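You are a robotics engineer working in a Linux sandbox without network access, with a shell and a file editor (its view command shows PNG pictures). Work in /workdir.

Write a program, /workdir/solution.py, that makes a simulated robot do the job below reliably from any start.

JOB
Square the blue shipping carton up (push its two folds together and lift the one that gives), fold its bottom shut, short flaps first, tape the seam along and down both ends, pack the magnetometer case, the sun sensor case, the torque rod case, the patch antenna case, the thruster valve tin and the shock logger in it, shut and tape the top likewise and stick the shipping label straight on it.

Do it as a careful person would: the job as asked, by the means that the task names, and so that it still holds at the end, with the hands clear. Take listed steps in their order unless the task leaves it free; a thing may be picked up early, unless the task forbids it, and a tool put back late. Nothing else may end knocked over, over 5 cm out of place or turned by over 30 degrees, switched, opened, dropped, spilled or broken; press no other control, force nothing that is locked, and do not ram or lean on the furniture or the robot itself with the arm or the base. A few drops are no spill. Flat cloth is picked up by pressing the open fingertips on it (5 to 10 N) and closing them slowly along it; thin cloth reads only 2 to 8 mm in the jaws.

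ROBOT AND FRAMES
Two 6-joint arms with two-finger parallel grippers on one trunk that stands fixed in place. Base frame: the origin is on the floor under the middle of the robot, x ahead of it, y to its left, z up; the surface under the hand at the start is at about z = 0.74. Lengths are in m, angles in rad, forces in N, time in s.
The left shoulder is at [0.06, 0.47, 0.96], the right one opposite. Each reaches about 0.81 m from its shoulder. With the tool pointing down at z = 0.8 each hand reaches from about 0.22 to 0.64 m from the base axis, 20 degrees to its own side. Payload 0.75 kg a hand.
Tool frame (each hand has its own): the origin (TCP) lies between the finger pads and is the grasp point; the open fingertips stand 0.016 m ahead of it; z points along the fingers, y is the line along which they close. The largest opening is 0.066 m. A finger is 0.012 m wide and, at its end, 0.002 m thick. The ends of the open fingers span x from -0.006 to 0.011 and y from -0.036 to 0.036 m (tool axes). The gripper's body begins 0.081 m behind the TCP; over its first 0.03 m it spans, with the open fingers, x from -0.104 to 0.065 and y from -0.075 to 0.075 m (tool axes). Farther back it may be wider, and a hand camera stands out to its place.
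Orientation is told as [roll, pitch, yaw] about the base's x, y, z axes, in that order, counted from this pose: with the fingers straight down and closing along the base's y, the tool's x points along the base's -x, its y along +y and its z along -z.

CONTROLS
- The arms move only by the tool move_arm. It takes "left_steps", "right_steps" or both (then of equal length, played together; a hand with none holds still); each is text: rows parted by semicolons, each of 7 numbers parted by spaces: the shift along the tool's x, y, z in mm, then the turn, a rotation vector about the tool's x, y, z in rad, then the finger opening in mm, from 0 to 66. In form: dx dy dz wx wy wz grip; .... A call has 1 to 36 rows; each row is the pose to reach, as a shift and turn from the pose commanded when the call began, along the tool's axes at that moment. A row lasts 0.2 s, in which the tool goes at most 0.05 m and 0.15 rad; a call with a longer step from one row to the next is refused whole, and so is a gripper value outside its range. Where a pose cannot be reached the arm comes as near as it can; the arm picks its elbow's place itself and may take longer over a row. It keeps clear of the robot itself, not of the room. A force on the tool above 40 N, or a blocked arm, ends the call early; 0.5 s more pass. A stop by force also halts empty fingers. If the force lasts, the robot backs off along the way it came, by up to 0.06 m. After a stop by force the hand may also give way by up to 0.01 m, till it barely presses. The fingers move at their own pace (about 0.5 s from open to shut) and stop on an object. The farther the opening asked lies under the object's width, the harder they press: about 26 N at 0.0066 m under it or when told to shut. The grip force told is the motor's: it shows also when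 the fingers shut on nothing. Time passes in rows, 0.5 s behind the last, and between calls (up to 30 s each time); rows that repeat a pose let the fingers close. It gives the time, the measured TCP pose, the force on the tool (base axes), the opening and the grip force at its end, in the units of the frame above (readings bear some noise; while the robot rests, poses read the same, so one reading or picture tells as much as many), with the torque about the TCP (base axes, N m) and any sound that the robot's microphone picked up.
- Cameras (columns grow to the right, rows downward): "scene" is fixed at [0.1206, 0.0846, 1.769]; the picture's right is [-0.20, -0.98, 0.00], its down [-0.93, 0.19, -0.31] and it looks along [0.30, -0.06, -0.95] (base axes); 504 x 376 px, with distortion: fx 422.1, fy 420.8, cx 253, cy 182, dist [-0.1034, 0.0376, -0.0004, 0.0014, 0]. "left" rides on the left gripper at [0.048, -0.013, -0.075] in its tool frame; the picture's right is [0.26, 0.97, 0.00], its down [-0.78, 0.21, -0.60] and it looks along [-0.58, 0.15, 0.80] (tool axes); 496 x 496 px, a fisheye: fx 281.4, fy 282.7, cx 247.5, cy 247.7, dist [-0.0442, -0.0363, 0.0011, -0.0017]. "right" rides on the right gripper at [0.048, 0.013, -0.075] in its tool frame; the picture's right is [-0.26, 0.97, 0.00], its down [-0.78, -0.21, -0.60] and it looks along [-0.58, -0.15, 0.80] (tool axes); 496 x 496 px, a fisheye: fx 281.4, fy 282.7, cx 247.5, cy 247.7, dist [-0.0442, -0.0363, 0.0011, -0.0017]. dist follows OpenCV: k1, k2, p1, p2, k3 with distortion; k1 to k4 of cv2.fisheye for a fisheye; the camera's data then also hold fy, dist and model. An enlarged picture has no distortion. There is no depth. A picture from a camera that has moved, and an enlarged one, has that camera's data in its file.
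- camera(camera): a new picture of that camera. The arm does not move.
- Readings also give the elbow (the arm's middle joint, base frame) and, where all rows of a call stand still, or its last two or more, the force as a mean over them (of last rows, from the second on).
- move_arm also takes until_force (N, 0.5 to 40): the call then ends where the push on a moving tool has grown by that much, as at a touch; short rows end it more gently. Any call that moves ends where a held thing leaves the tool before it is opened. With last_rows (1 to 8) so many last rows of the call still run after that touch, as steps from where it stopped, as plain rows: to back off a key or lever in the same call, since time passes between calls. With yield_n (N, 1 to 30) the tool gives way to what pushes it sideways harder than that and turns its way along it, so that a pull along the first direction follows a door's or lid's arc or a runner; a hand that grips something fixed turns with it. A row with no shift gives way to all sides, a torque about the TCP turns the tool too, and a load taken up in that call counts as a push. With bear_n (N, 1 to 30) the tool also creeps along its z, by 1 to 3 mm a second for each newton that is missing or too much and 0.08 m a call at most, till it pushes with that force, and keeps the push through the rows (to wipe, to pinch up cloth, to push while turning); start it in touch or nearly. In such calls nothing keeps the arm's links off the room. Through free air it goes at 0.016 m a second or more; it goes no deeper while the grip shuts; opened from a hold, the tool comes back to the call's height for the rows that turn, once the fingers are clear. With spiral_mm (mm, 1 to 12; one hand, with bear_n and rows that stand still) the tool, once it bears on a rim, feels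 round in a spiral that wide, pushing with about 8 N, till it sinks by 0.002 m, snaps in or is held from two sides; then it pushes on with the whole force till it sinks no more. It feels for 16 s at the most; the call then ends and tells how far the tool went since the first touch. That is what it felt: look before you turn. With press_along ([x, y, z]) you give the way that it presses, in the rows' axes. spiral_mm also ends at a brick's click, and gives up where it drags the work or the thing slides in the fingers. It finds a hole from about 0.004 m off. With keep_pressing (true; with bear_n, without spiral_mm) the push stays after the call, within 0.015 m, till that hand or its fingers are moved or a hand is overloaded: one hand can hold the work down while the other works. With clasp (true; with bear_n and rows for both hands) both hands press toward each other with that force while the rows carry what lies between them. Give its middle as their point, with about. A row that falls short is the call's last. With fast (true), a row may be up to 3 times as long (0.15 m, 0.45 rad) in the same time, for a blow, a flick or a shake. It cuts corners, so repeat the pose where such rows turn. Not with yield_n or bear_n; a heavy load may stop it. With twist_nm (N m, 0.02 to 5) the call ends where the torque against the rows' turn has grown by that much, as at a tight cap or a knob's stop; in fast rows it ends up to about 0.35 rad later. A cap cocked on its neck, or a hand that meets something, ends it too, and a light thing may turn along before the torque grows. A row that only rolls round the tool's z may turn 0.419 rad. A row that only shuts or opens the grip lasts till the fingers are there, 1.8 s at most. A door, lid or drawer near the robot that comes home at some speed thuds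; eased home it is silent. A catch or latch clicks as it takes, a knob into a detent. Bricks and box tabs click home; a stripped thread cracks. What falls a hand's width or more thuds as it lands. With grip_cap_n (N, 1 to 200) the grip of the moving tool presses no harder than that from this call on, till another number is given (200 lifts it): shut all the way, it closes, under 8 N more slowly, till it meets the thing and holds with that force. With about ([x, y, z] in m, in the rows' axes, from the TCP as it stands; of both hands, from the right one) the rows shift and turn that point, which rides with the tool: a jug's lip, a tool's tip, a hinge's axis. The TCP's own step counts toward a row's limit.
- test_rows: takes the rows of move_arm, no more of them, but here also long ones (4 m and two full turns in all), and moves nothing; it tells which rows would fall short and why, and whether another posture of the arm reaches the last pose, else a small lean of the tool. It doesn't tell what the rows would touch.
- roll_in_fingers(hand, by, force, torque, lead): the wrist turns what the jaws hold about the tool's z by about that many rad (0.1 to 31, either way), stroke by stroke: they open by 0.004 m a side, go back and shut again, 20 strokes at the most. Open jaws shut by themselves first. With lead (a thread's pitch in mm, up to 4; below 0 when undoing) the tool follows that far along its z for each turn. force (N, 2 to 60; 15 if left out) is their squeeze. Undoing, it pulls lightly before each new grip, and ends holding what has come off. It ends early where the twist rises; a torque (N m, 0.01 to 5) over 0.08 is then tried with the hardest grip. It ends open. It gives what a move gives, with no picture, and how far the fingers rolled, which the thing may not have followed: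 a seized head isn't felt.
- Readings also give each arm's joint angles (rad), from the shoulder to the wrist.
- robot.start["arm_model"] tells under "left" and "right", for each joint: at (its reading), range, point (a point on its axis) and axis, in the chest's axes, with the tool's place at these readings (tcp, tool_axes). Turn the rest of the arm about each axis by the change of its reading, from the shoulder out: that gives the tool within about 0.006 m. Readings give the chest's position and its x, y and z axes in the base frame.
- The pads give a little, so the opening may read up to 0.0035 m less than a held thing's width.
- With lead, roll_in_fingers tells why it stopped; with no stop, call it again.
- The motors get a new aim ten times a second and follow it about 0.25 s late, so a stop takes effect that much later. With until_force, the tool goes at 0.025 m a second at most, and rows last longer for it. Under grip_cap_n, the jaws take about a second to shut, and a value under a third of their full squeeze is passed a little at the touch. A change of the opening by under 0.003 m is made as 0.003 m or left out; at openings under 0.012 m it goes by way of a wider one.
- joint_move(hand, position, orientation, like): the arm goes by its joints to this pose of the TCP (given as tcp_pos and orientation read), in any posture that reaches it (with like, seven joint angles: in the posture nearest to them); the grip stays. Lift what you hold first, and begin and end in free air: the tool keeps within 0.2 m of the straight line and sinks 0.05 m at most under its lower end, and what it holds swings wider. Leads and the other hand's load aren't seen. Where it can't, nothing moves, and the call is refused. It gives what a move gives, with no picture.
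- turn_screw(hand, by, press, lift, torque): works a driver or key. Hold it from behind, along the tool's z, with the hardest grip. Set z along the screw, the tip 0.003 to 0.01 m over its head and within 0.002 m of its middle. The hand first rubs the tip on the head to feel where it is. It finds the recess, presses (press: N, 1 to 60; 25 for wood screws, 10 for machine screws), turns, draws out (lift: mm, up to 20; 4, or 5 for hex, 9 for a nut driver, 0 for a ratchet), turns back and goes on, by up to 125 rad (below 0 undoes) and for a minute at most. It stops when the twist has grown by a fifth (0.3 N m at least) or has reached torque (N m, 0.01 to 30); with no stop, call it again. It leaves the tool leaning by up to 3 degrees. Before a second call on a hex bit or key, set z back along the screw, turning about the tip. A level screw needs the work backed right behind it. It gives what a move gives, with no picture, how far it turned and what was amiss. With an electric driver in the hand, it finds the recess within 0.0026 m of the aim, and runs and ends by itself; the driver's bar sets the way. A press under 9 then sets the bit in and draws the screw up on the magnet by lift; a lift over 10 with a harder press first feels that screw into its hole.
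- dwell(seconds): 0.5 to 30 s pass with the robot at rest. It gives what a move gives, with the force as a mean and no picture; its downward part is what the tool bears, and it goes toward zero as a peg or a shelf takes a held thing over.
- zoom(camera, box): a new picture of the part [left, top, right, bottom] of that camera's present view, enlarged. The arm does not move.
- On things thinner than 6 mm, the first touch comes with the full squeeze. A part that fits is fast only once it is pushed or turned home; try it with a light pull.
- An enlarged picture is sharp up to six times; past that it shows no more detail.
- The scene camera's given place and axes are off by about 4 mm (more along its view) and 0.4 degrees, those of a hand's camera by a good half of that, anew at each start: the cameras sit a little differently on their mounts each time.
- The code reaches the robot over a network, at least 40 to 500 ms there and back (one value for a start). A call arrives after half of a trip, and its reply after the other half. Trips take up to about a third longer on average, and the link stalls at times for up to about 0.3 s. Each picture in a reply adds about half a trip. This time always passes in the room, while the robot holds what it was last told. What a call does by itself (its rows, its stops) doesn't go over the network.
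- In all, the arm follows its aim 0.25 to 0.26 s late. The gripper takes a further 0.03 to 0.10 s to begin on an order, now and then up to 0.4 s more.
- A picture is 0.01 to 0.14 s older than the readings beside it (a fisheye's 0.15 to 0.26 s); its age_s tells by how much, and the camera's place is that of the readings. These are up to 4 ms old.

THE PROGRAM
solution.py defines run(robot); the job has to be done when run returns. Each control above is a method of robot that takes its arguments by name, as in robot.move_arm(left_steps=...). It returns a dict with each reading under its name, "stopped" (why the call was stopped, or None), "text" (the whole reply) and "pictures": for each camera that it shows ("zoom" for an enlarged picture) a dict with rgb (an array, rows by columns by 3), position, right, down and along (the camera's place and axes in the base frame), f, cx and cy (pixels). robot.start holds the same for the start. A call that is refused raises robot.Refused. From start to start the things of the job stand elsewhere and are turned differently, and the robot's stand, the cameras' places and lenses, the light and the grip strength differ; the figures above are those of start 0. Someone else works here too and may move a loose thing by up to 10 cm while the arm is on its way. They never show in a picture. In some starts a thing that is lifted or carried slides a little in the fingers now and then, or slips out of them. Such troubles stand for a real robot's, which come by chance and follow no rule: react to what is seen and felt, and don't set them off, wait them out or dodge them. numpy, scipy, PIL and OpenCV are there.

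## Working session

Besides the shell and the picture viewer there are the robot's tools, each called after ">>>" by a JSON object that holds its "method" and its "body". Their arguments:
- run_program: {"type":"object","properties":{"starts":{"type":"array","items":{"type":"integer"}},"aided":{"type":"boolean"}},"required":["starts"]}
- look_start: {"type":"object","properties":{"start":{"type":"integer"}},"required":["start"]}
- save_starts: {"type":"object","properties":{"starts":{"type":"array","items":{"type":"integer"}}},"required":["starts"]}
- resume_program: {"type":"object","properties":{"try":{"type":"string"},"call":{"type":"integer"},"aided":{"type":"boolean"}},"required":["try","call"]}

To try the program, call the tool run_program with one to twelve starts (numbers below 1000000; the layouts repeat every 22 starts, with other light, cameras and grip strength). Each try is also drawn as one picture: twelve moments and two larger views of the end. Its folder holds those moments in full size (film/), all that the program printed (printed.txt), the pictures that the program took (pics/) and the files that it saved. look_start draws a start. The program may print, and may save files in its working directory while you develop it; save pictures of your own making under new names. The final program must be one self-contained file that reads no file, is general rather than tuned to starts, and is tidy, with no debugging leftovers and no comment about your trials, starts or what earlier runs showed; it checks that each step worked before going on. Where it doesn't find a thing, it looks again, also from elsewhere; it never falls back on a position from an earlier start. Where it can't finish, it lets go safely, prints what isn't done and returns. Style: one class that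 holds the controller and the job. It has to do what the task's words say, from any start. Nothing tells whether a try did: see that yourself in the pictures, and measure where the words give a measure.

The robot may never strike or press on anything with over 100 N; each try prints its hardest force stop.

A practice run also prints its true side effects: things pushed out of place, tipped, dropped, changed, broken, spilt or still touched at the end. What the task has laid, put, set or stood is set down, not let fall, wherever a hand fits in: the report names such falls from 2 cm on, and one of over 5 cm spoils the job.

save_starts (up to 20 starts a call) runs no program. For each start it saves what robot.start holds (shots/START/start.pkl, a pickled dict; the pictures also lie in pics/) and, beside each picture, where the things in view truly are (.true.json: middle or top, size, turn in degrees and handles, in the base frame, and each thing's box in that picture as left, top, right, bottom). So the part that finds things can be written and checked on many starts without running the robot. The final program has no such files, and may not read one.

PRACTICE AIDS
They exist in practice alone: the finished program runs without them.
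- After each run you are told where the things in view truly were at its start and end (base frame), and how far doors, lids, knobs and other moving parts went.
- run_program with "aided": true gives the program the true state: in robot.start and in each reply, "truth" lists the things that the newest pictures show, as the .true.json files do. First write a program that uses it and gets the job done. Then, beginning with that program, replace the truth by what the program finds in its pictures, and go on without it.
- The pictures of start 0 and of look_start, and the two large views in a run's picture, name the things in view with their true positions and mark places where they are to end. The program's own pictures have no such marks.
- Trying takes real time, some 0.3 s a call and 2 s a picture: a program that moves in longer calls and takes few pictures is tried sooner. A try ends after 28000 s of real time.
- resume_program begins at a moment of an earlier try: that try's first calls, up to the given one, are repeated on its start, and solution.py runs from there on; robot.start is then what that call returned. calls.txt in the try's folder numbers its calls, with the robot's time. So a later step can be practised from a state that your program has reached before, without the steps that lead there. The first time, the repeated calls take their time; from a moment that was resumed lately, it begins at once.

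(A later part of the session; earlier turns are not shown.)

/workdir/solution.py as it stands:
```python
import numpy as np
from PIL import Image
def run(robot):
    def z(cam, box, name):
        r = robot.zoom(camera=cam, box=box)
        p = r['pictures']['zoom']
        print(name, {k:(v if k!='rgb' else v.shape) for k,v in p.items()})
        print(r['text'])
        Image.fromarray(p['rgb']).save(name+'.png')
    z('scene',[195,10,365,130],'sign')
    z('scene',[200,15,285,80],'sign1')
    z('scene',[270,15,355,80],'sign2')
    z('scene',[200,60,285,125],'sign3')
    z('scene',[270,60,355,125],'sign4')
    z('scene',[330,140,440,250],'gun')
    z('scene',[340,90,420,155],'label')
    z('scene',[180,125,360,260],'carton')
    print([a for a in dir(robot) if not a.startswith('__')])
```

View /tmp/a.png

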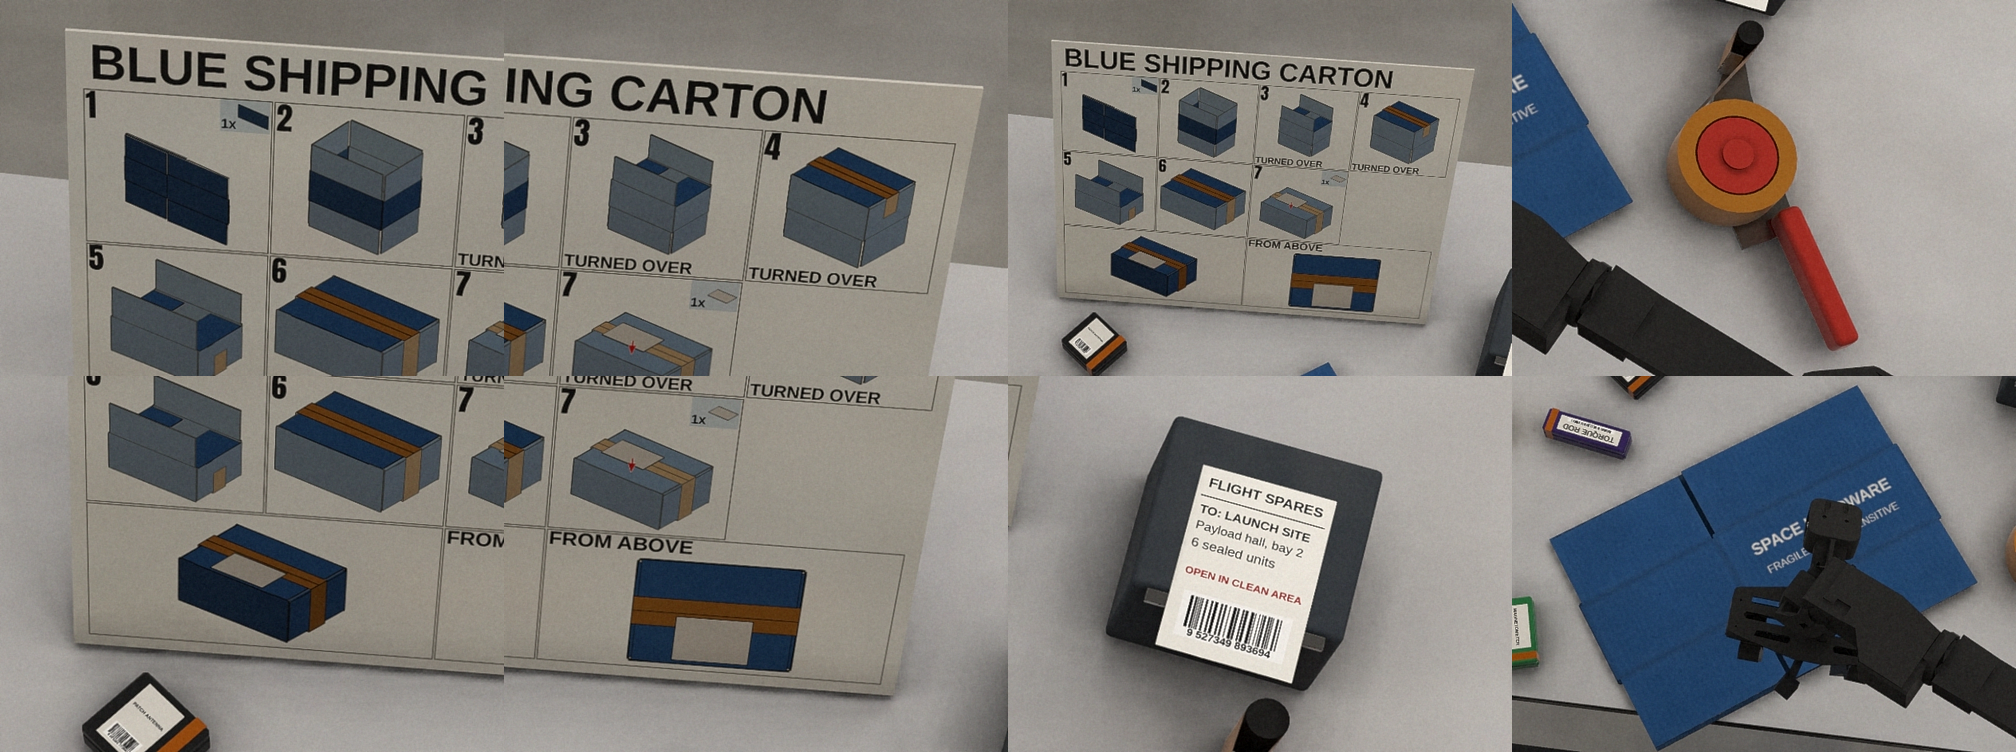

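View /workdir/runs/002_start7/film.png

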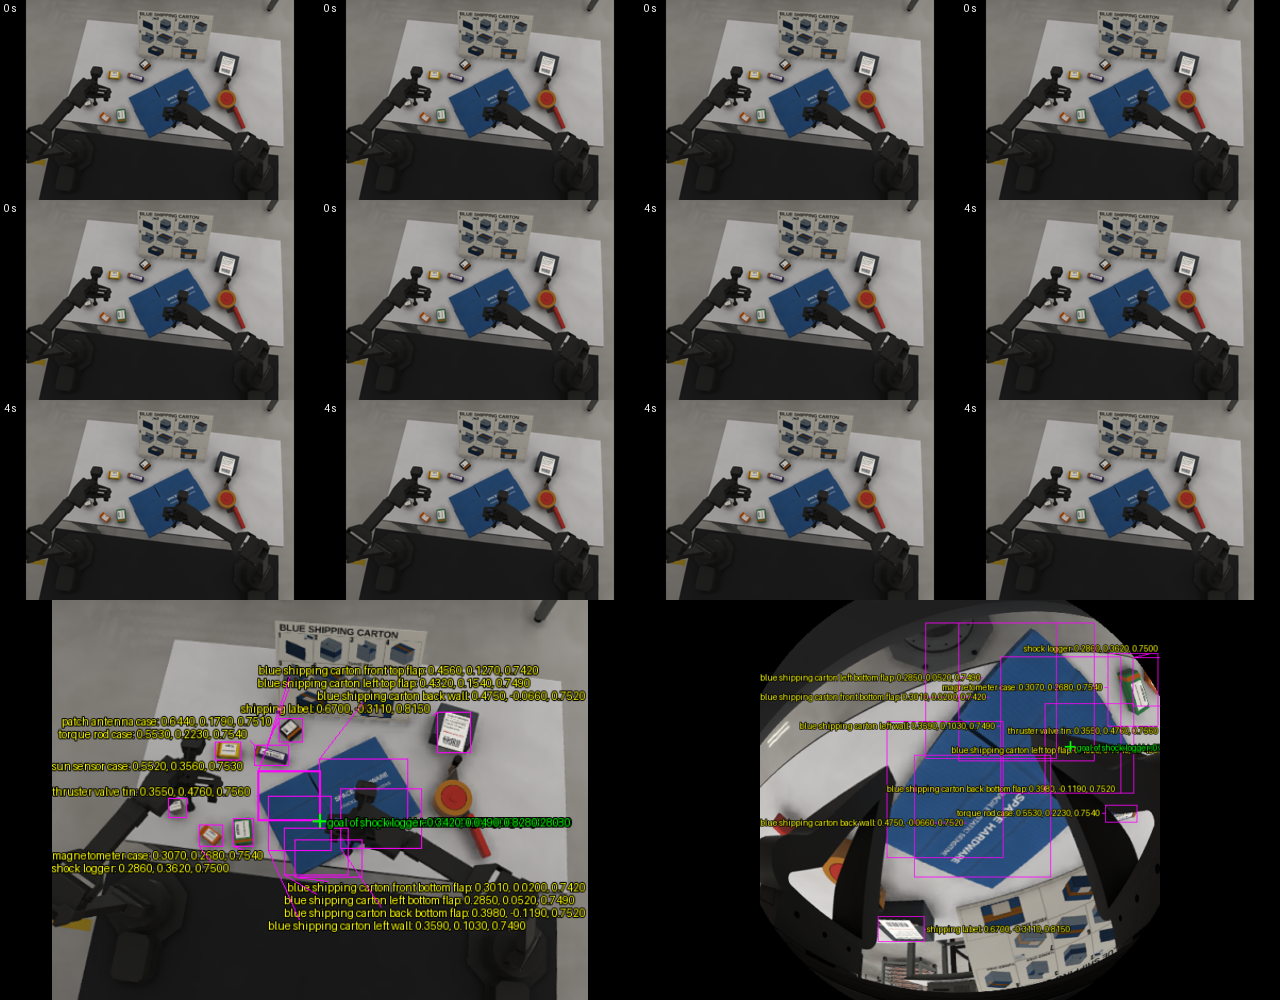

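```bash
cd /workdir; python3 -c "
import json,pickle,numpy as np
np.set_printoptions(precision=3,suppress=True,linewidth=200)
for i in range(20):
    T={}
    for c in ['scene','left','right']:
        for t in json.load(open(f'shots/{i}/pics/000_{c}.true.json'))['things']: T[t['name']]=t
    s=pickle.load(open(f'shots/{i}/start.pkl','rb'))
    c=T['blue shipping carton']; l=T.get('shipping label',{})
    print(i,c['centre'],c['yaw'],c['size'],T['blue shipping carton inside']['size'],'lab',l.get('centre'),l.get('yaw'),'cam',s['pictures']['scene']['position'],s['pictures']['scene']['f'])
    print('    ',[ (n[:3],T[n]['centre'][:2]) for n in ['magnetometer case','sun sensor case','torque rod case','patch antenna case','thruster valve tin','shock logger'] if n in T])
"

```

```text
0 [0.391, -0.018, 0.742] -96.0 [0.24, 0.101, 0.004] [0.228, 0.158] lab [0.658, -0.363, 0.815] -92.0 cam [0.121 0.085 1.769] 422.1
     [('mag', [0.532, 0.235]), ('sun', [0.585, 0.082]), ('tor', [0.401, 0.359]), ('pat', [0.442, 0.157]), ('thr', [0.304, 0.316]), ('sho', [0.334, 0.212])]
1 [0.402, -0.064, 0.742] -87.0 [0.24, 0.101, 0.004] [0.228, 0.158] lab [0.679, -0.469, 0.815] -72.0 cam [ 0.218 -0.06   1.842] 420.1
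     [('mag', [0.589, 0.076]), ('sun', [0.314, 0.209]), ('tor', [0.447, 0.349]), ('pat', [0.415, 0.176]), ('thr', [0.501, 0.226]), ('sho', [0.32, 0.351])]
2 [0.418, 0.073, 0.742] -103.0 [0.24, 0.101, 0.004] [0.228, 0.158] lab [0.696, -0.345, 0.815] -66.0 cam [0.117 0.171 1.817] 404.6
     [('mag', [0.372, 0.307]), ('sun', [0.615, 0.26]), ('tor', [0.668, 0.43]), ('pat', [0.534, 0.288]), ('thr', [0.454, 0.323]), ('sho', [0.411, 0.509])]Traceback (most recent call last):
  File "<string>", line 9, in <module>
    c=T['blue shipping carton']; l=T.get('shipping label',{})
      ~^^^^^^^^^^^^^^^^^^^^^^^^
KeyError: 'blue shipping carton'
```

```bash
cd /workdir; python3 -c "
import json,pickle,numpy as np
np.set_printoptions(precision=2,suppress=True,linewidth=200)
for i in range(20):
    T={}
    for c in ['scene','left','right']:
        for t in json.load(open(f'shots/{i}/pics/000_{c}.true.json'))['things']: T[t['name']]=t
    s=pickle.load(open(f'shots/{i}/start.pkl','rb'))
    c=T.get('blue shipping carton',{}); l=T.get('shipping label',{}); b=T.get('blue shipping carton back wall',{})
    P=np.array([T[n]['centre'][:2] for n in ['magnetometer case','sun sensor case','torque rod case','patch antenna case','thruster valve tin','shock logger'] if n in T])
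    print(i,c.get('centre'),c.get('yaw'),b.get('centre'),'lab',l.get('centre'),l.get('yaw'),'cam',s['pictures']['scene']['position'],P.min(0),P.max(0))
"

```

```text
0 [0.391, -0.018, 0.742] -96.0 [0.374, -0.187, 0.752] lab [0.658, -0.363, 0.815] -92.0 cam [0.12 0.08 1.77] [0.3  0.08] [0.58 0.36]
1 [0.402, -0.064, 0.742] -87.0 [0.412, -0.233, 0.752] lab [0.679, -0.469, 0.815] -72.0 cam [ 0.22 -0.06  1.84] [0.31 0.08] [0.59 0.35]
2 [0.418, 0.073, 0.742] -103.0 [0.38, -0.093, 0.752] lab [0.696, -0.345, 0.815] -66.0 cam [0.12 0.17 1.82] [0.37 0.26] [0.67 0.51]
3 None None [0.47, -0.165, 0.752] lab [0.735, -0.4, 0.815] -90.0 cam [ 0.3  -0.19  1.81] [0.37 0.16] [0.65 0.39]
4 [0.355, 0.014, 0.742] -77.0 [0.392, -0.152, 0.752] lab [0.728, -0.36, 0.815] -74.0 cam [ 0.29 -0.8   1.38] [0.29 0.19] [0.65 0.47]
5 [0.358, 0.023, 0.742] -89.0 [0.362, -0.147, 0.752] lab [0.727, -0.324, 0.815] -91.0 cam [0.18 0.34 1.81] [0.35 0.18] [0.59 0.46]
6 [0.423, 0.058, 0.742] -85.0 [0.438, -0.111, 0.752] lab [0.76, -0.315, 0.815] -128.0 cam [0.26 0.33 1.79] [0.3  0.25] [0.65 0.46]
7 [0.379, 0.074, 0.742] -55.0 [0.475, -0.066, 0.752] lab [0.67, -0.311, 0.815] -101.0 cam [ 0.01 -0.    2.15] [0.29 0.18] [0.64 0.48]
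8 [0.396, -0.042, 0.742] -89.0 [0.398, -0.212, 0.752] lab [0.678, -0.421, 0.815] -109.0 cam [0.05 0.19 2.14] [0.28 0.16] [0.55 0.38]
9 [0.349, -0.078, 0.742] -73.0 [0.397, -0.241, 0.752] lab [0.687, -0.4, 0.815] -109.0 cam [ 0.22 -0.12  1.82] [ 0.39 -0.04] [0.59 0.33]
10 [0.355, -0.074, 0.742] -84.0 [0.374, -0.243, 0.752] lab [0.681, -0.489, 0.815] -106.0 cam [0.23 0.06 1.84] [ 0.37 -0.11] [0.65 0.32]
11 [0.359, 0.024, 0.742] -90.0 [0.359, -0.146, 0.752] lab [0.75, -0.35, 0.815] -60.0 cam [0.23 0.05 1.82] [0.3  0.07] [0.59 0.37]
12 [0.42, 0.055, 0.742] -90.0 [0.42, -0.115, 0.752] lab [0.685, -0.35, 0.815] -90.0 cam [0.18 0.19 1.79] [0.29 0.08] [0.66 0.42]
13 [0.42, -0.145, 0.742] -90.0 [0.42, -0.315, 0.752] lab [0.685, -0.55, 0.815] -90.0 cam [ 0.28 -0.09  1.83] [ 0.28 -0.18] [0.68 0.23]
14 [0.348, 0.043, 0.742] -75.0 [0.391, -0.121, 0.752] lab [0.734, -0.352, 0.815] -64.0 cam [0.13 0.11 1.79] [0.37 0.06] [0.63 0.36]
15 [0.405, 0.02, 0.742] -92.0 [0.4, -0.15, 0.752] lab [0.674, -0.364, 0.815] -60.0 cam [0.25 0.2  1.8 ] [0.32 0.13] [0.59 0.39]
16 [0.419, -0.099, 0.742] -82.0 [0.441, -0.267, 0.752] lab [0.647, -0.507, 0.815] -89.0 cam [ 0.1  -0.09  2.16] [ 0.3  -0.07] [0.64 0.31]
17 [0.501, -0.066, 0.742] -78.0 [0.536, -0.232, 0.752] lab [0.682, -0.435, 0.815] -72.0 cam [0.25 0.71 1.48] [0.3 0.1] [0.57 0.4 ]
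18 [0.393, -0.013, 0.742] -91.0 [0.389, -0.182, 0.752] lab [0.769, -0.404, 0.815] -67.0 cam [ 0.3  -0.37  1.8 ] [0.33 0.14] [0.62 0.39]
19 [0.42, 0.055, 0.742] -90.0 [0.42, -0.115, 0.752] lab [0.685, -0.35, 0.815] -90.0 cam [0.19 0.21 1.8 ] [0.32 0.22] [0.62 0.42]
```

```bash
mkdir -p /workdir/dev; cd /workdir/dev; cat > lib.py <<'EOF'
import math, pickle, os, json, time
import numpy as np
import cv2
from PIL import Image
from scipy.spatial.transform import Rotation as Rot
np.set_printoptions(precision=3, suppress=True, linewidth=200)
DOWN = np.diag([-1.0, 1.0, -1.0])
HANDS = ('left', 'right')
def V(*a): return np.array(a, float)
def unit(v): return np.asarray(v, float) / np.linalg.norm(v)
def rv(v): return Rot.from_rotvec(v).as_matrix()
def logr(R): return Rot.from_matrix(R).as_rotvec()
def Rz(a): return rv([0, 0, a])
def Ry(a): return rv([0, a, 0])
def Rx(a): return rv([a, 0, 0])
def from_rpy(o): return Rot.from_euler('xyz', o).as_matrix() @ DOWN
def to_rpy(R): return Rot.from_matrix(R @ DOWN).as_euler('xyz')
rad = math.radians
def frame(z, x=None, y=None):
    z = unit(z)
    if x is not None:
        x = np.asarray(x, float); x = unit(x - z * (x @ z)); y = np.cross(z, x)
    else:
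        y = np.asarray(y, float); y = unit(y - z * (y @ z)); x = np.cross(y, z)
    return np.column_stack([x, y, z])

class Base:
    def __init__(s, robot):
        s.r = robot; s.last = robot.start; s.n = 0; s.k = 0
        s.cmd = {h: s.pose(h) for h in HANDS}
        s.grip = {h: 66.0 for h in HANDS}
        s.truth = {}
        s.note(robot.start)
    def note(s, r):
        if 'left_tcp_pos' in r: s.last = r
        for t in r.get('truth', []) or []: s.truth[t['name'].replace('blue shipping ', '')] = t
        return r
    def call(s, name, **k):
        s.n += 1
        return s.note(getattr(s.r, name)(**k))
    def pose(s, h): return V(*s.last[h + '_tcp_pos']), from_rpy(s.last[h + '_orientation'])
    def show(s, tag=''):
        o = f"[{s.n}] t={s.last['time']:.1f} {tag}"
        for h in HANDS:
            p, R = s.pose(h); c, C = s.cmd[h]
            o += f" | {h[0]} {p} e{np.round((p-c)*1000,1)} r{np.round(np.degrees(logr(R@C.T)),1)} F{V(*s.last[h+'_force'])} g{s.last[h+'_finger_gap']*1000:.1f}"
        if s.last.get('stopped'): o += ' STOP ' + str(s.last['stopped'])
        print(o)
    def save(s, name):
        d = {k: v for k, v in s.__dict__.items() if k not in ('r', 'last')}
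        pickle.dump(d, open(name + '.pkl', 'wb')); print('checkpoint', name, 'call', s.n)
    def load(s, path):
        s.__dict__.update(pickle.load(open(path, 'rb')))
    def path(s, h, way, n):
        p0, R0 = s.cmd[h]; p1, R1 = way
        w = logr(R0.T @ R1)
        return [(p0 + (p1 - p0) * (i / n), R0 @ rv(w * (i / n))) for i in range(1, n + 1)]
    def play(s, paths, grips=None, **k):
        n = len(next(iter(paths.values())))
        for h, g in (grips or {}).items(): s.grip[h] = g
        for a in range(0, n, 36):
            args = {}
            for h, P in paths.items():
                p0, R0 = s.cmd[h]
                args[h + '_steps'] = '; '.join(' '.join(f'{v:.4f}' for v in [*(R0.T @ (p - p0) * 1000), *logr(R0.T @ R), s.grip[h]]) for p, R in P[a:a + 36])
            r = s.call('move_arm', **args, **k)
            if r['stopped']:
                for h in paths: s.cmd[h] = s.pose(h)
                return r
            for h, P in paths.items(): s.cmd[h] = P[a:a + 36][-1]
        return r
    def go(s, left=None, right=None, step=0.04, turn=0.13, grips=None, hold=0, **k):
        T = {h: w for h, w in (('left', left), ('right', right)) if w is not None}
        T = {h: (V(*w[0]), s.cmd[h][1] if w[1] is None else w[1]) for h, w in T.items()}
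        n = max(1, max(math.ceil(max(np.linalg.norm(w[0] - s.cmd[h][0]) / step, np.linalg.norm(logr(s.cmd[h][1].T @ w[1])) / turn)) for h, w in T.items()))
        return s.play({h: s.path(h, w, n) + [w] * hold for h, w in T.items()}, grips, **k)
    def jm(s, h, p, R, like=None):
        k = {} if like is None else {'like': [float(v) for v in like]}
        r = s.call('joint_move', hand=h, position=[float(v) for v in p], orientation=[float(v) for v in to_rpy(R)], **k)
        s.cmd[h] = (V(*p), R) if not r['stopped'] else s.pose(h)
        return r
    def snap(s, cam, name=None, box=None):
        r = s.call('camera', camera=cam) if box is None else s.call('zoom', camera=cam, box=[int(v) for v in box])
        p = r['pictures'][cam if box is None else 'zoom']
        if name: Image.fromarray(p['rgb']).save(name + '.png')
        return p
    def joints(s):
        return {k.replace('carton ', ''): v['now'] for k, v in s.truth.items() if 'now' in v}
EOF
cat > mk.sh <<'EOF'
#!/bin/bash
cd /workdir/dev; cat lib.py "$@" > ../solution.py
EOF
chmod +x mk.sh
cat > mont.py <<'EOF'
#!/usr/bin/env python3
import sys, glob
from PIL import Image, ImageDraw
# usage: mont.py cols scale files...
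cols=int(sys.argv[1]); sc=float(sys.argv[2]); fs=sys.argv[3:]
ims=[Image.open(f).convert('RGB') for f in fs]
w=int(max(i.width for i in ims)*sc); h=int(max(i.height for i in ims)*sc)
W=Image.new('RGB',(w*cols,h*((len(ims)+cols-1)//cols)))
for j,(im,f) in enumerate(zip(ims,fs)):
    im=im.resize((int(im.width*sc),int(im.height*sc)),Image.LANCZOS); ImageDraw.Draw(im).text((3,3),f.split('/')[-1],fill=(255,255,0)); W.paste(im,((j%cols)*w,(j//cols)*h))
W.save('/tmp/a.png')
EOF
chmod +x mont.py
cat > e1.py <<'EOF'
def run(robot):
    s = Base(robot)
    t0=time.time()
    r = s.go(right=((0.45,-0.36,0.95),DOWN)); s.show(); print(r['text'], list(r['pictures']), list(r.keys())); print(time.time()-t0)
    s.snap('right','a')
    r = s.go(right=((0.5,-0.36,0.88),DOWN)); s.show(); print(time.time()-t0)
    s.snap('right','b')
    s.go(right=((0.5,-0.42,0.93),DOWN@Rz(0))); 
    r = s.jm('right',(0.50,-0.44,0.90),Rz(rad(90))@DOWN); s.show(); print(r['text'], list(r['pictures']))
    s.snap('right','c')
    r = s.jm('right',(0.50,-0.40,0.84),Rz(rad(90))@Ry(rad(-20))@DOWN); s.show()
    s.snap('right','d')
    r = s.jm('right',(0.52,-0.20,0.95),Rz(rad(-90))@DOWN); s.show()
    r = s.jm('right',(0.52,-0.20,0.82),Rz(rad(-90))@DOWN); s.show()
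    s.snap('right','e')
    r = s.jm('right',(0.50,-0.23,0.80),Rz(rad(-70))@Ry(rad(-30))@DOWN); s.show()
    s.snap('right','f')
    s.snap('scene','g')
    print(time.time()-t0)
EOF
./mk.sh e1.py; python3 - <<'EOF'
import json,numpy as np,cv2
def ray(j,u,v):
    K=np.array([[j['f'],0,j['cx']],[0,j['fy'],j['cy']],[0,0,1]])
    x,y=cv2.undistortPoints(np.array([[[u,v]]],float),K,np.array(j['dist']))[0,0]
    return x*np.array(j['right'])+y*np.array(j['down'])+np.array(j['along'])
j=json.load(open('/workdir/shots/7/pics/000_scene.json'))
for n,u,v,z in [('roller',378,151,0.8),('roll',377,187,0.8),('hend',408,238,0.78),('hstart',393,205,0.78)]:
    d=ray(j,u,v); p=np.array(j['position']); print(n,p+d*(z-p[2])/d[2])
EOF
```

```text
roller [ 0.57935364 -0.3187515   0.8       ]
roll [ 0.46156939 -0.32091267  0.8       ]
hend [ 0.32023762 -0.42660878  0.78      ]
hstart [ 0.41699759 -0.37731995  0.78      ]
```

```bash
cd /workdir/dev; cat > e1.py <<'EOF'
def run(robot):
    s = Base(robot)
    t0=time.time()
    r = s.go(right=((0.45,-0.33,0.92),DOWN)); s.show(); print(r['text'], list(r['pictures']), list(r.keys())); print(time.time()-t0)
    s.snap('right','a')
    r = s.go(right=((0.57,-0.32,0.86),DOWN)); s.show(); print(time.time()-t0)
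    s.snap('right','b')
    s.go(right=((0.5,-0.42,0.93),DOWN)); 
    r = s.jm('right',(0.56,-0.42,0.90),Rz(rad(90))@DOWN); s.show(); print(r['text'], list(r['pictures']))
    r = s.jm('right',(0.56,-0.41,0.80),Rz(rad(90))@Ry(rad(-15))@DOWN); s.show()
    s.snap('right','c')
    r = s.jm('right',(0.56,-0.42,0.95),Rz(rad(90))@DOWN); s.show()
    r = s.jm('right',(0.52,-0.20,0.95),Rz(rad(-90))@DOWN); s.show()
    r = s.jm('right',(0.55,-0.22,0.80),Rz(rad(-90))@Ry(rad(-15))@DOWN); s.show()
    s.snap('right','d')
    r = s.jm('right',(0.45,-0.18,0.80),Rz(rad(-90))@Ry(rad(-15))@DOWN); s.show()
    s.snap('right','e')
    s.snap('scene','g')
    print(time.time()-t0)
EOF
./mk.sh e1.py
```

```text
(no output)
```

>>> {"method": "run_program", "body": {"starts": [7]}}

```text
start 7: the program ran to its end; ended at 20 s after 15 calls; force stops 0; side effects: none; picture: runs/003_start7/film.png
truly, at the start (base frame, m): blue shipping carton middle [0.379, 0.074, 0.742], turned -55.0 degrees; magnetometer case middle [0.307, 0.268, 0.754], turned -166.0 degrees; blue shipping carton inside top [0.342, 0.049, 0.828], turned -55.0 degrees; sun sensor case middle [0.552, 0.356, 0.753], turned 92.0 degrees; torque rod case middle [0.553, 0.223, 0.754], turned 79.0 degrees; patch antenna case middle [0.644, 0.179, 0.751], turned -129.0 degrees; thruster valve tin middle [0.355, 0.476, 0.756], turned 112.0 degrees; shock logger middle [0.286, 0.362, 0.75], turned 60.0 degrees; shipping label middle [0.67, -0.311, 0.815], turned -101.0 degrees; blue shipping carton front bottom flap middle [0.301, 0.02, 0.742], turned to 0.0 degrees (shut 90.0, open 0.0); blue shipping carton left bottom flap middle [0.285, 0.052, 0.749], turned to 0.0 degrees (shut 90.0, open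 0.0); blue shipping carton back bottom flap middle [0.398, -0.119, 0.752], turned to 0.0 degrees (shut 90.0, open 0.0); blue shipping carton left wall middle [0.359, 0.103, 0.749], turned to 2.0 degrees (shut 90.0, open 0.0); blue shipping carton back wall middle [0.475, -0.066, 0.752], turned to 178.0 degrees (shut 90.0, open 0.0); blue shipping carton left top flap middle [0.432, 0.154, 0.749], turned to 0.0 degrees (shut 90.0, open 0.0); blue shipping carton front top flap middle [0.456, 0.127, 0.742], turned to 0.0 degrees (shut 90.0, open 0.0)
truly, at the end (base frame, m): blue shipping carton middle [0.379, 0.075, 0.742], turned -56.0 degrees; magnetometer case middle [0.307, 0.268, 0.754], turned -166.0 degrees; blue shipping carton inside top [0.342, 0.049, 0.828], turned -56.0 degrees; sun sensor case middle [0.552, 0.356, 0.753], turned 92.0 degrees; torque rod case middle [0.553, 0.223, 0.754], turned 79.0 degrees; patch antenna case middle [0.644, 0.179, 0.751], turned -129.0 degrees; thruster valve tin middle [0.355, 0.476, 0.756], turned 112.0 degrees; shock logger middle [0.286, 0.362, 0.75], turned 60.0 degrees; shipping label middle [0.67, -0.311, 0.815], turned -101.0 degrees; blue shipping carton back bottom flap middle [0.398, -0.119, 0.752], turned to 0.0 degrees (shut 90.0, open 0.0); blue shipping carton back wall middle [0.475, -0.065, 0.752], turned to 178.0 degrees (shut 90.0, open 0.0); red tape gun middle [0.444, -0.348, 0.769], turned 26.0 degrees; blue shipping carton back top flap middle [0.552, -0.012, 0.752], turned to 0.0 degrees (shut 90.0, open 0.0); blue shipping carton front bottom flap middle [0.301, 0.021, 0.742], turned to 0.0 degrees (shut 90.0, open 0.0); blue shipping carton left bottom flap middle [0.285, 0.053, 0.749],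 turned to 0.0 degrees (shut 90.0, open 0.0); label feeder middle [0.696, -0.316, 0.777], turned -101.0 degrees
truly, parts that move: blue shipping carton front bottom flap turns from 90 (shut) to 0 (open) degrees: 0 at the start, 0 to 0 on the way, 0 at the end; blue shipping carton left bottom flap turns from 90 (shut) to 0 (open) degrees: 0 at the start, 0 to 0 on the way, 0 at the end; blue shipping carton back bottom flap turns from 90 (shut) to 0 (open) degrees: 0 at the start, 0 to 0 on the way, 0 at the end; blue shipping carton left wall turns from 90 (shut) to 0 (open) degrees: 2 at the start, 2 to 2 on the way, 2 at the end; blue shipping carton back wall turns from 90 (shut) to 0 (open) degrees: 178 at the start, 178 to 178 on the way, 178 at the end; blue shipping carton left top flap turns from 90 (shut) to 0 (open) degrees: 0 at the start, 0 to 0 on the way, 0 at the end; blue shipping carton front top flap turns from 90 (shut) to 0 (open) degrees: 0 at the start, 0 to 0 on the way, 0 at the end; blue shipping carton right bottom flap turns from 90 (shut) to 0 (open) degrees: -0 at the start, -0 to -0 on the way, -0 at the end
0], [0.0, 1.0, 0.0], [0.0, 0.0, 1.0]] [] ['stopped', 'text', 'time', 'left_tcp_pos', 'left_orientation', 'left_force', 'left_ft_torque', 'left_finger_gap', 'left_grip_force', 'left_joint angles', 'left_elbow', 'right_tcp_pos', 'right_orientation', 'right_force', 'right_ft_torque', 'right_finger_gap', 'right_grip_force', 'right_joint angles', 'right_elbow', "right joints allow a turn about the tool's z of", 'chest position', 'chest axes', 'pictures']
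0.8600835800170898
[3] t=4.5  | l [0.334 0.348 1.002] e[ 0.  -0.3  0.1] r[-0.1 -0.   0. ] F[-0.6 -0.1  0.3] g65.9 | r [ 0.568 -0.317  0.862] e[-2.2  3.2  1.9] r[0.6 0.3 0.2] F[-7.2 -3.3 -0.6] g65.9
2.4383251667022705
[6] t=8.7  | l [0.334 0.348 1.002] e[ 0.  -0.2  0.2] r[-0.1 -0.   0. ] F[-0.8  0.3  0.2] g65.9 | r [ 0.556 -0.419  0.893] e[-4.4  1.  -7. ] r[-0.1  1.  -0.1] F[-7.1  0.1 -0.1] g65.9
time: 8.7
left_tcp_pos: [0.3338, 0.348, 1.0022]
left_orientation: [0.002, 0.009, 0.0]
left_force: [-0.8, 0.3, 0.2]
left_ft_torque: [-0.01, -0.09, -0.02]
left_finger_gap: 0.0659
left_grip_force: 0.0
left_joint angles: [0.417, -0.168, 0.0, 1.953, 0.002, 1.367, 0.417]
left_elbow: [0.0679, 0.466, 1.266]
right_tcp_pos: [0.5556, -0.419, 0.893]
right_orientation: [0.018, 0.002, 1.569]
right_force: [-7.1, 0.1, -0.1]
right_ft_torque: [-0.02, 0.06, -0.03]
right_finger_gap: 0.0659
right_grip_force: 0.1
right_joint angles: [0.103, 0.579, 0.0, 1.281, 0.0, 1.299, -1.468]
right_elbow: [0.273, -0.4481, 1.1778]
chest position: [-0.0001, 0.0, 0.9601]
chest axes: [[1.0, 0.0, 0.0], [0.0, 1.0, 0.0], [0.0, 0.0, 1.0]] []
[7] t=9.9  | l [0.334 0.348 1.002] e[ 0.  -0.2  0.2] r[-0.1 -0.   0. ] F[-0.3 -0.1  0.8] g65.9 | r [ 0.559 -0.409  0.798] e[-1.2  0.5 -2.2] r[-0.4  0.6  0.6] F[1.  0.  1.6] g65.9
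[9] t=11.8  | l [0.334 0.348 1.002] e[ 0.  -0.2  0.2] r[-0.1  0.1  0. ] F[ 0.1  0.7 -0.2] g65.9 | r [ 0.557 -0.421  0.924] e[ -3.4  -1.1 -26.4] r[ 0.1  3.3 -0.1] F[-0.2 -1.6 -3.3] g65.9
[10] t=15.4  | l [0.334 0.348 1.002] e[ 0.  -0.2  0.2] r[-0.1  0.1  0. ] F[-0.9  0.7 -0.2] g65.9 | r [ 0.519 -0.203  0.942] e[-0.7 -3.4 -7.8] r[-0.5  1.  -0.1] F[-9.  -5.  -1.5] g65.9
[11] t=16.7  | l [0.334 0.348 1.002] e[ 0.  -0.2  0.2] r[-0.1  0.1  0. ] F[ 0.3  0.6 -0.1] g65.9 | r [ 0.545 -0.224  0.793] e[-4.7 -3.7 -6.7] r[-0.4  1.3 -0.1] F[-8.3 -5.5  0.9] g65.9
[13] t=18.7  | l [0.334 0.348 1.002] e[ 0.  -0.2  0.2] r[-0.1  0.1  0. ] F[ 0.1  1.2 -0.1] g65.9 | r [ 0.446 -0.186  0.778] e[ -4.3  -5.9 -21.7] r[-1.8  2.  -0.1] F[ 6.2  4.5 -1.9] g65.9
11.982418298721313
```

```bash
cd /workdir; d=$(ls -d runs/* | tail -1); ls $d $d/pics; dev/mont.py 3 1.3 $d/[a-g].png
```

```text
runs/003_start7:
a.png
b.png
c.png
calls.txt
d.png
e.png
film
film.png
g.png
pics
printed.txt
solution.py

runs/003_start7/pics:
000_left.json
000_left.png
000_right.json
000_right.png
000_scene.json
000_scene.png
002_right.json
002_right.png
004_right.json
004_right.png
009_right.json
009_right.png
014_right.json
014_right.png
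017_right.json
017_right.png
018_scene.json
018_scene.png
```

View /tmp/a.png

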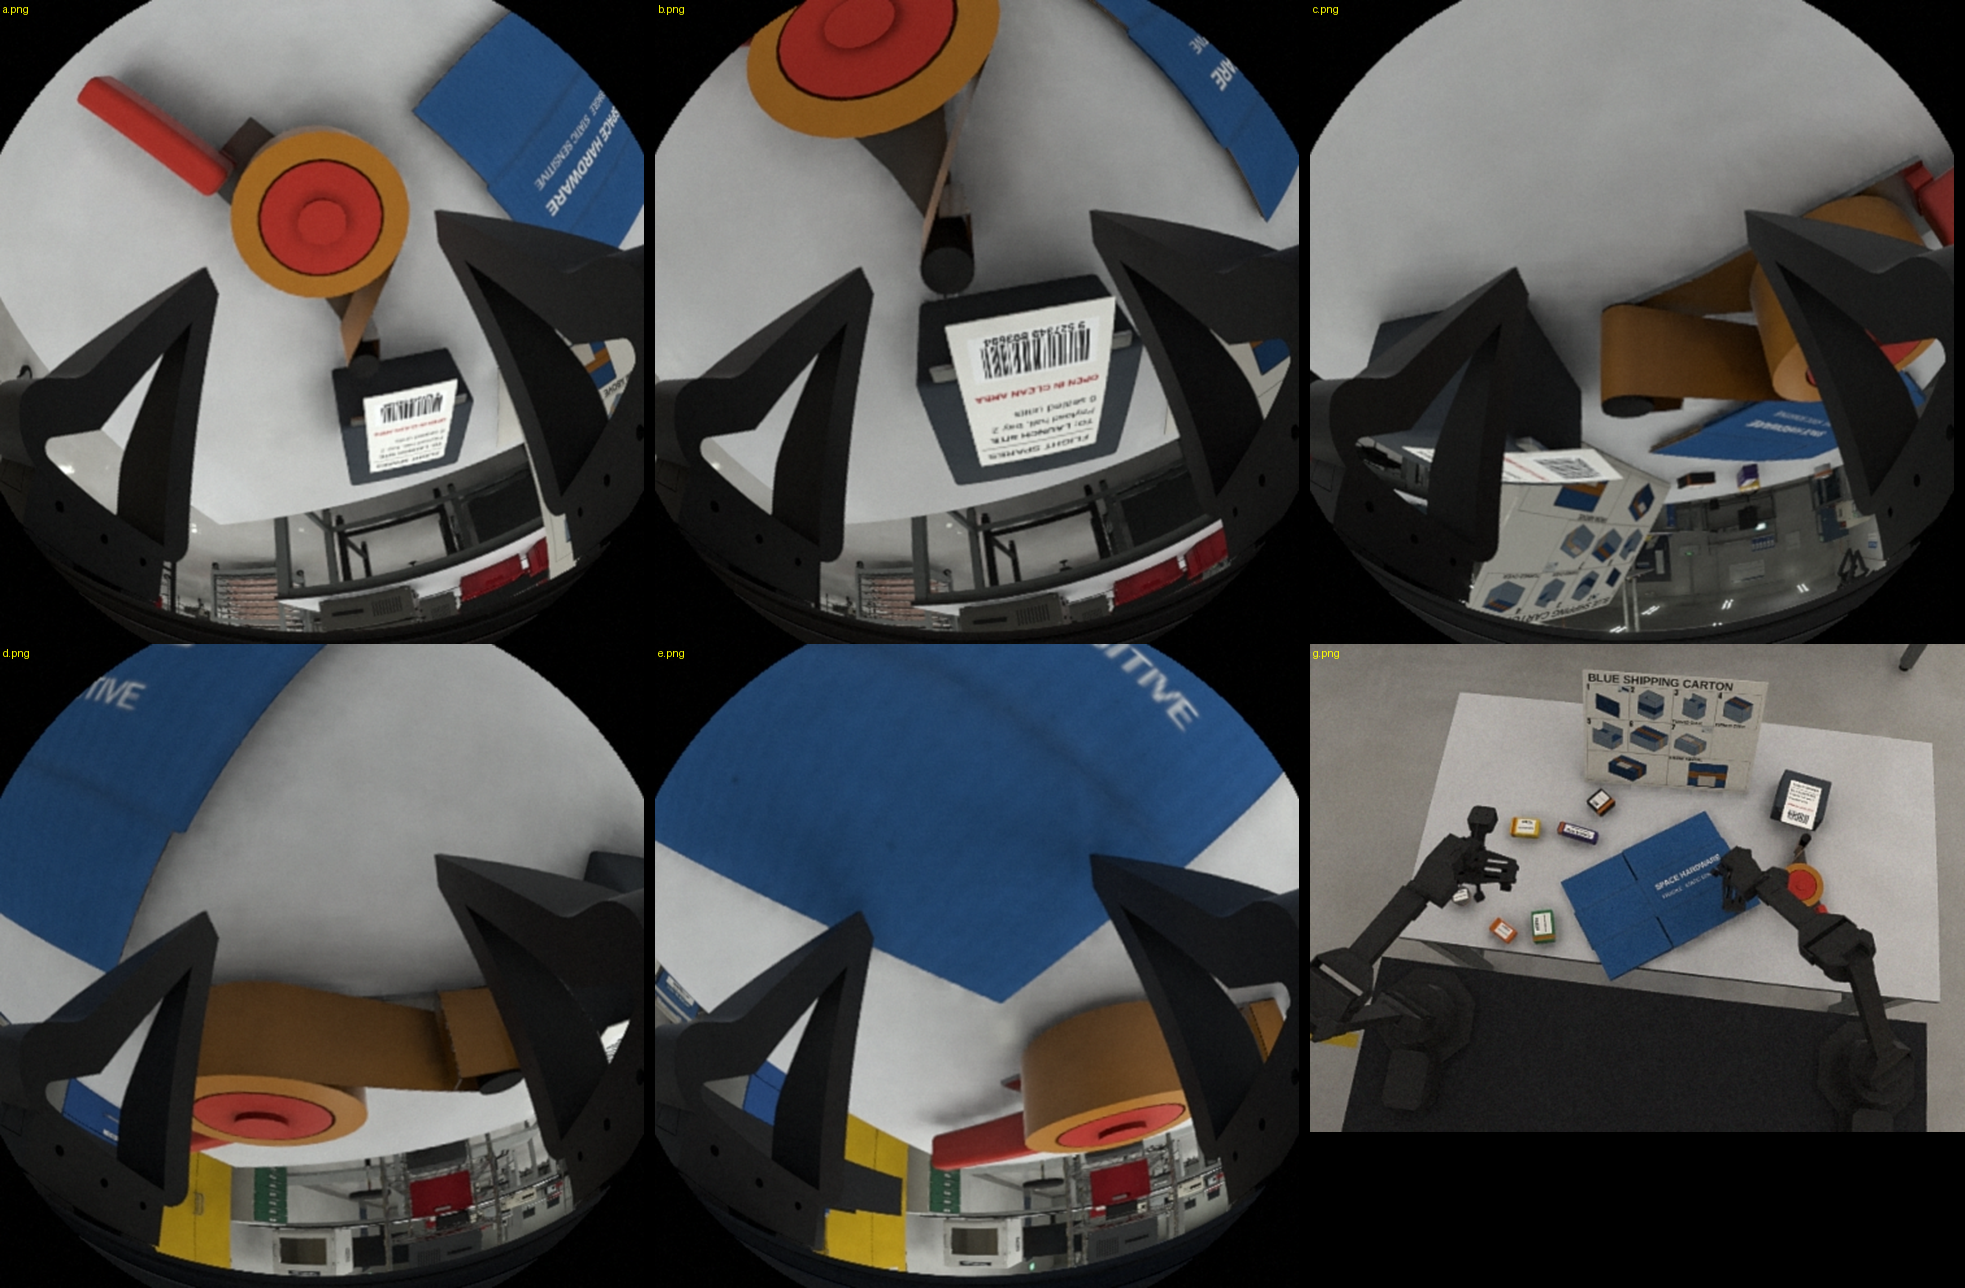

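```bash
cd /workdir/dev; cat ../runs/003_start7/calls.txt | head -20; cat > e1.py <<'EOF'
def run(robot):
    s = Base(robot)
    r = s.go(right=((0.45,-0.33,0.92),DOWN))
    p=s.snap('right','a')
    for k,v in s.truth.items():
        if 'gun' in k or 'label' in k: print(v)
    r = s.go(right=((0.60,-0.32,0.86),DOWN))
    s.snap('right','b',[150,60,330,240])
    r = s.go(right=((0.62,-0.32,0.87),Ry(rad(15))@DOWN))
    s.snap('right','c',[150,120,330,300])
    r = s.jm('right',(0.52,-0.20,0.95),Rz(rad(-90))@DOWN)
    r = s.jm('right',(0.58,-0.26,0.80),Rz(rad(-90))@Ry(rad(-10))@DOWN)
    s.snap('right','d',[170,170,370,370])
    r = s.jm('right',(0.52,-0.27,0.82),Rz(rad(-40))@Ry(rad(0))@DOWN)
    s.snap('right','e',[170,170,370,370])
    s.snap('right','f')
    for k,v in s.truth.items():
        if 'gun' in k or 'label' in k: print(v)
EOF
./mk.sh e1.py
```

```text
1 2.5 s move_arm
2 2.7 s camera
3 4.5 s move_arm
4 4.7 s camera
5 6.5 s move_arm
6 8.7 s joint_move
7 9.9 s joint_move
8 10.2 s camera
9 11.8 s joint_move
10 15.4 s joint_move
11 16.7 s joint_move
12 17.0 s camera
13 18.7 s joint_move
14 18.9 s camera
15 19.4 s camera
```

>>> {"method": "run_program", "body": {"starts": [7], "aided": true}}

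```text
start 7: the program ran to its end; ended at 14 s after 12 calls; force stops 0; side effects: ship gun is still touched; picture: runs/004_start7/film.png
truly, at the start (base frame, m): blue shipping carton middle [0.379, 0.074, 0.742], turned -55.0 degrees; magnetometer case middle [0.307, 0.268, 0.754], turned -166.0 degrees; blue shipping carton inside top [0.342, 0.049, 0.828], turned -55.0 degrees; sun sensor case middle [0.552, 0.356, 0.753], turned 92.0 degrees; torque rod case middle [0.553, 0.223, 0.754], turned 79.0 degrees; patch antenna case middle [0.644, 0.179, 0.751], turned -129.0 degrees; thruster valve tin middle [0.355, 0.476, 0.756], turned 112.0 degrees; shock logger middle [0.286, 0.362, 0.75], turned 60.0 degrees; shipping label middle [0.67, -0.311, 0.815], turned -101.0 degrees; blue shipping carton front bottom flap middle [0.301, 0.02, 0.742], turned to 0.0 degrees (shut 90.0, open 0.0); blue shipping carton left bottom flap middle [0.285, 0.052, 0.749], turned to 0.0 degrees (shut 90.0, open 0.0); blue shipping carton back bottom flap middle [0.398, -0.119, 0.752], turned to 0.0 degrees (shut 90.0, open 0.0); blue shipping carton left wall middle [0.359, 0.103, 0.749], turned to 2.0 degrees (shut 90.0, open 0.0); blue shipping carton back wall middle [0.475, -0.066, 0.752], turned to 178.0 degrees (shut 90.0, open 0.0); blue shipping carton left top flap middle [0.432, 0.154, 0.749], turned to 0.0 degrees (shut 90.0, open 0.0); blue shipping carton front top flap middle [0.456, 0.127, 0.742], turned to 0.0 degrees (shut 90.0, open 0.0)
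truly, at the end (base frame, m): blue shipping carton middle [0.379, 0.074, 0.742], turned -55.0 degrees; magnetometer case middle [0.307, 0.268, 0.754], turned -166.0 degrees; blue shipping carton inside top [0.342, 0.049, 0.828], turned -55.0 degrees; sun sensor case middle [0.552, 0.356, 0.753], turned 92.0 degrees; torque rod case middle [0.553, 0.223, 0.754], turned 79.0 degrees; patch antenna case middle [0.644, 0.179, 0.751], turned -129.0 degrees; thruster valve tin middle [0.355, 0.476, 0.756], turned 112.0 degrees; shock logger middle [0.286, 0.362, 0.75], turned 60.0 degrees; shipping label middle [0.67, -0.311, 0.815], turned -101.0 degrees; red tape gun middle [0.429, -0.368, 0.769], turned 26.0 degrees; blue shipping carton right bottom flap middle [0.422, -0.146, 0.745], turned to -0.0 degrees (shut 90.0, open 0.0); blue shipping carton right wall middle [0.496, -0.095, 0.745], turned to 2.0 degrees (shut 90.0, open 0.0); blue shipping carton back bottom flap middle [0.398, -0.119, 0.752], turned to 0.0 degrees (shut 90.0, open 0.0); label feeder middle [0.696, -0.316, 0.777], turned -101.0 degrees; blue shipping carton back wall middle [0.475, -0.066, 0.752], turned to 178.0 degrees (shut 90.0, open 0.0); blue shipping carton right top flap middle [0.569, -0.043, 0.745], turned to -0.0 degrees (shut 90.0, open 0.0)
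truly, parts that move: blue shipping carton front bottom flap turns from 90 (shut) to 0 (open) degrees: 0 at the start, 0 to 0 on the way, 0 at the end; blue shipping carton left bottom flap turns from 90 (shut) to 0 (open) degrees: 0 at the start, 0 to 0 on the way, 0 at the end; blue shipping carton back bottom flap turns from 90 (shut) to 0 (open) degrees: 0 at the start, 0 to 0 on the way, 0 at the end; blue shipping carton left wall turns from 90 (shut) to 0 (open) degrees: 2 at the start, 2 to 2 on the way, 2 at the end; blue shipping carton back wall turns from 90 (shut) to 0 (open) degrees: 178 at the start, 178 to 178 on the way, 178 at the end; blue shipping carton left top flap turns from 90 (shut) to 0 (open) degrees: 0 at the start, 0 to 0 on the way, 0 at the end; blue shipping carton front top flap turns from 90 (shut) to 0 (open) degrees: 0 at the start, 0 to 0 on the way, 0 at the end; blue shipping carton right bottom flap turns from 90 (shut) to 0 (open) degrees: -0 at the start, -0 to -0 on the way, -0 at the end
{'name': 'shipping label', 'centre': [0.67, -0.311, 0.815], 'size': [0.076, 0.114, 0.0], 'yaw': -101.0, 'tilt': 0, 'foot_top_z': [0.814, 0.816]}
{'name': 'red tape gun', 'centre': [0.444, -0.348, 0.769], 'size': [0.307, 0.125, 0.058], 'yaw': 26.0, 'tilt': 0, 'foot_top_z': [0.74, 0.798], 'handles': [[0.368, -0.405, 0.769]]}
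{'name': 'label feeder', 'centre': [0.696, -0.316, 0.777], 'size': [0.12, 0.118, 0.075], 'yaw': -101.0, 'tilt': 0, 'foot_top_z': [0.74, 0.815]}
{'name': 'shipping label', 'centre': [0.67, -0.311, 0.815], 'size': [0.076, 0.114, 0.0], 'yaw': -101.0, 'tilt': 0, 'foot_top_z': [0.814, 0.816]}
{'name': 'red tape gun', 'centre': [0.429, -0.368, 0.769], 'size': [0.307, 0.125, 0.058], 'yaw': 26.0, 'tilt': 0, 'foot_top_z': [0.74, 0.798], 'handles': [[0.353, -0.425, 0.769]]}
{'name': 'label feeder', 'centre': [0.696, -0.316, 0.777], 'size': [0.12, 0.118, 0.075], 'yaw': -101.0, 'tilt': 0, 'foot_top_z': [0.74, 0.815]}
```

```bash
cd /workdir; d=$(ls -d runs/* | tail -1);  dev/mont.py 3 1.2 $d/[a-g].png
```

```text
(no output)
```

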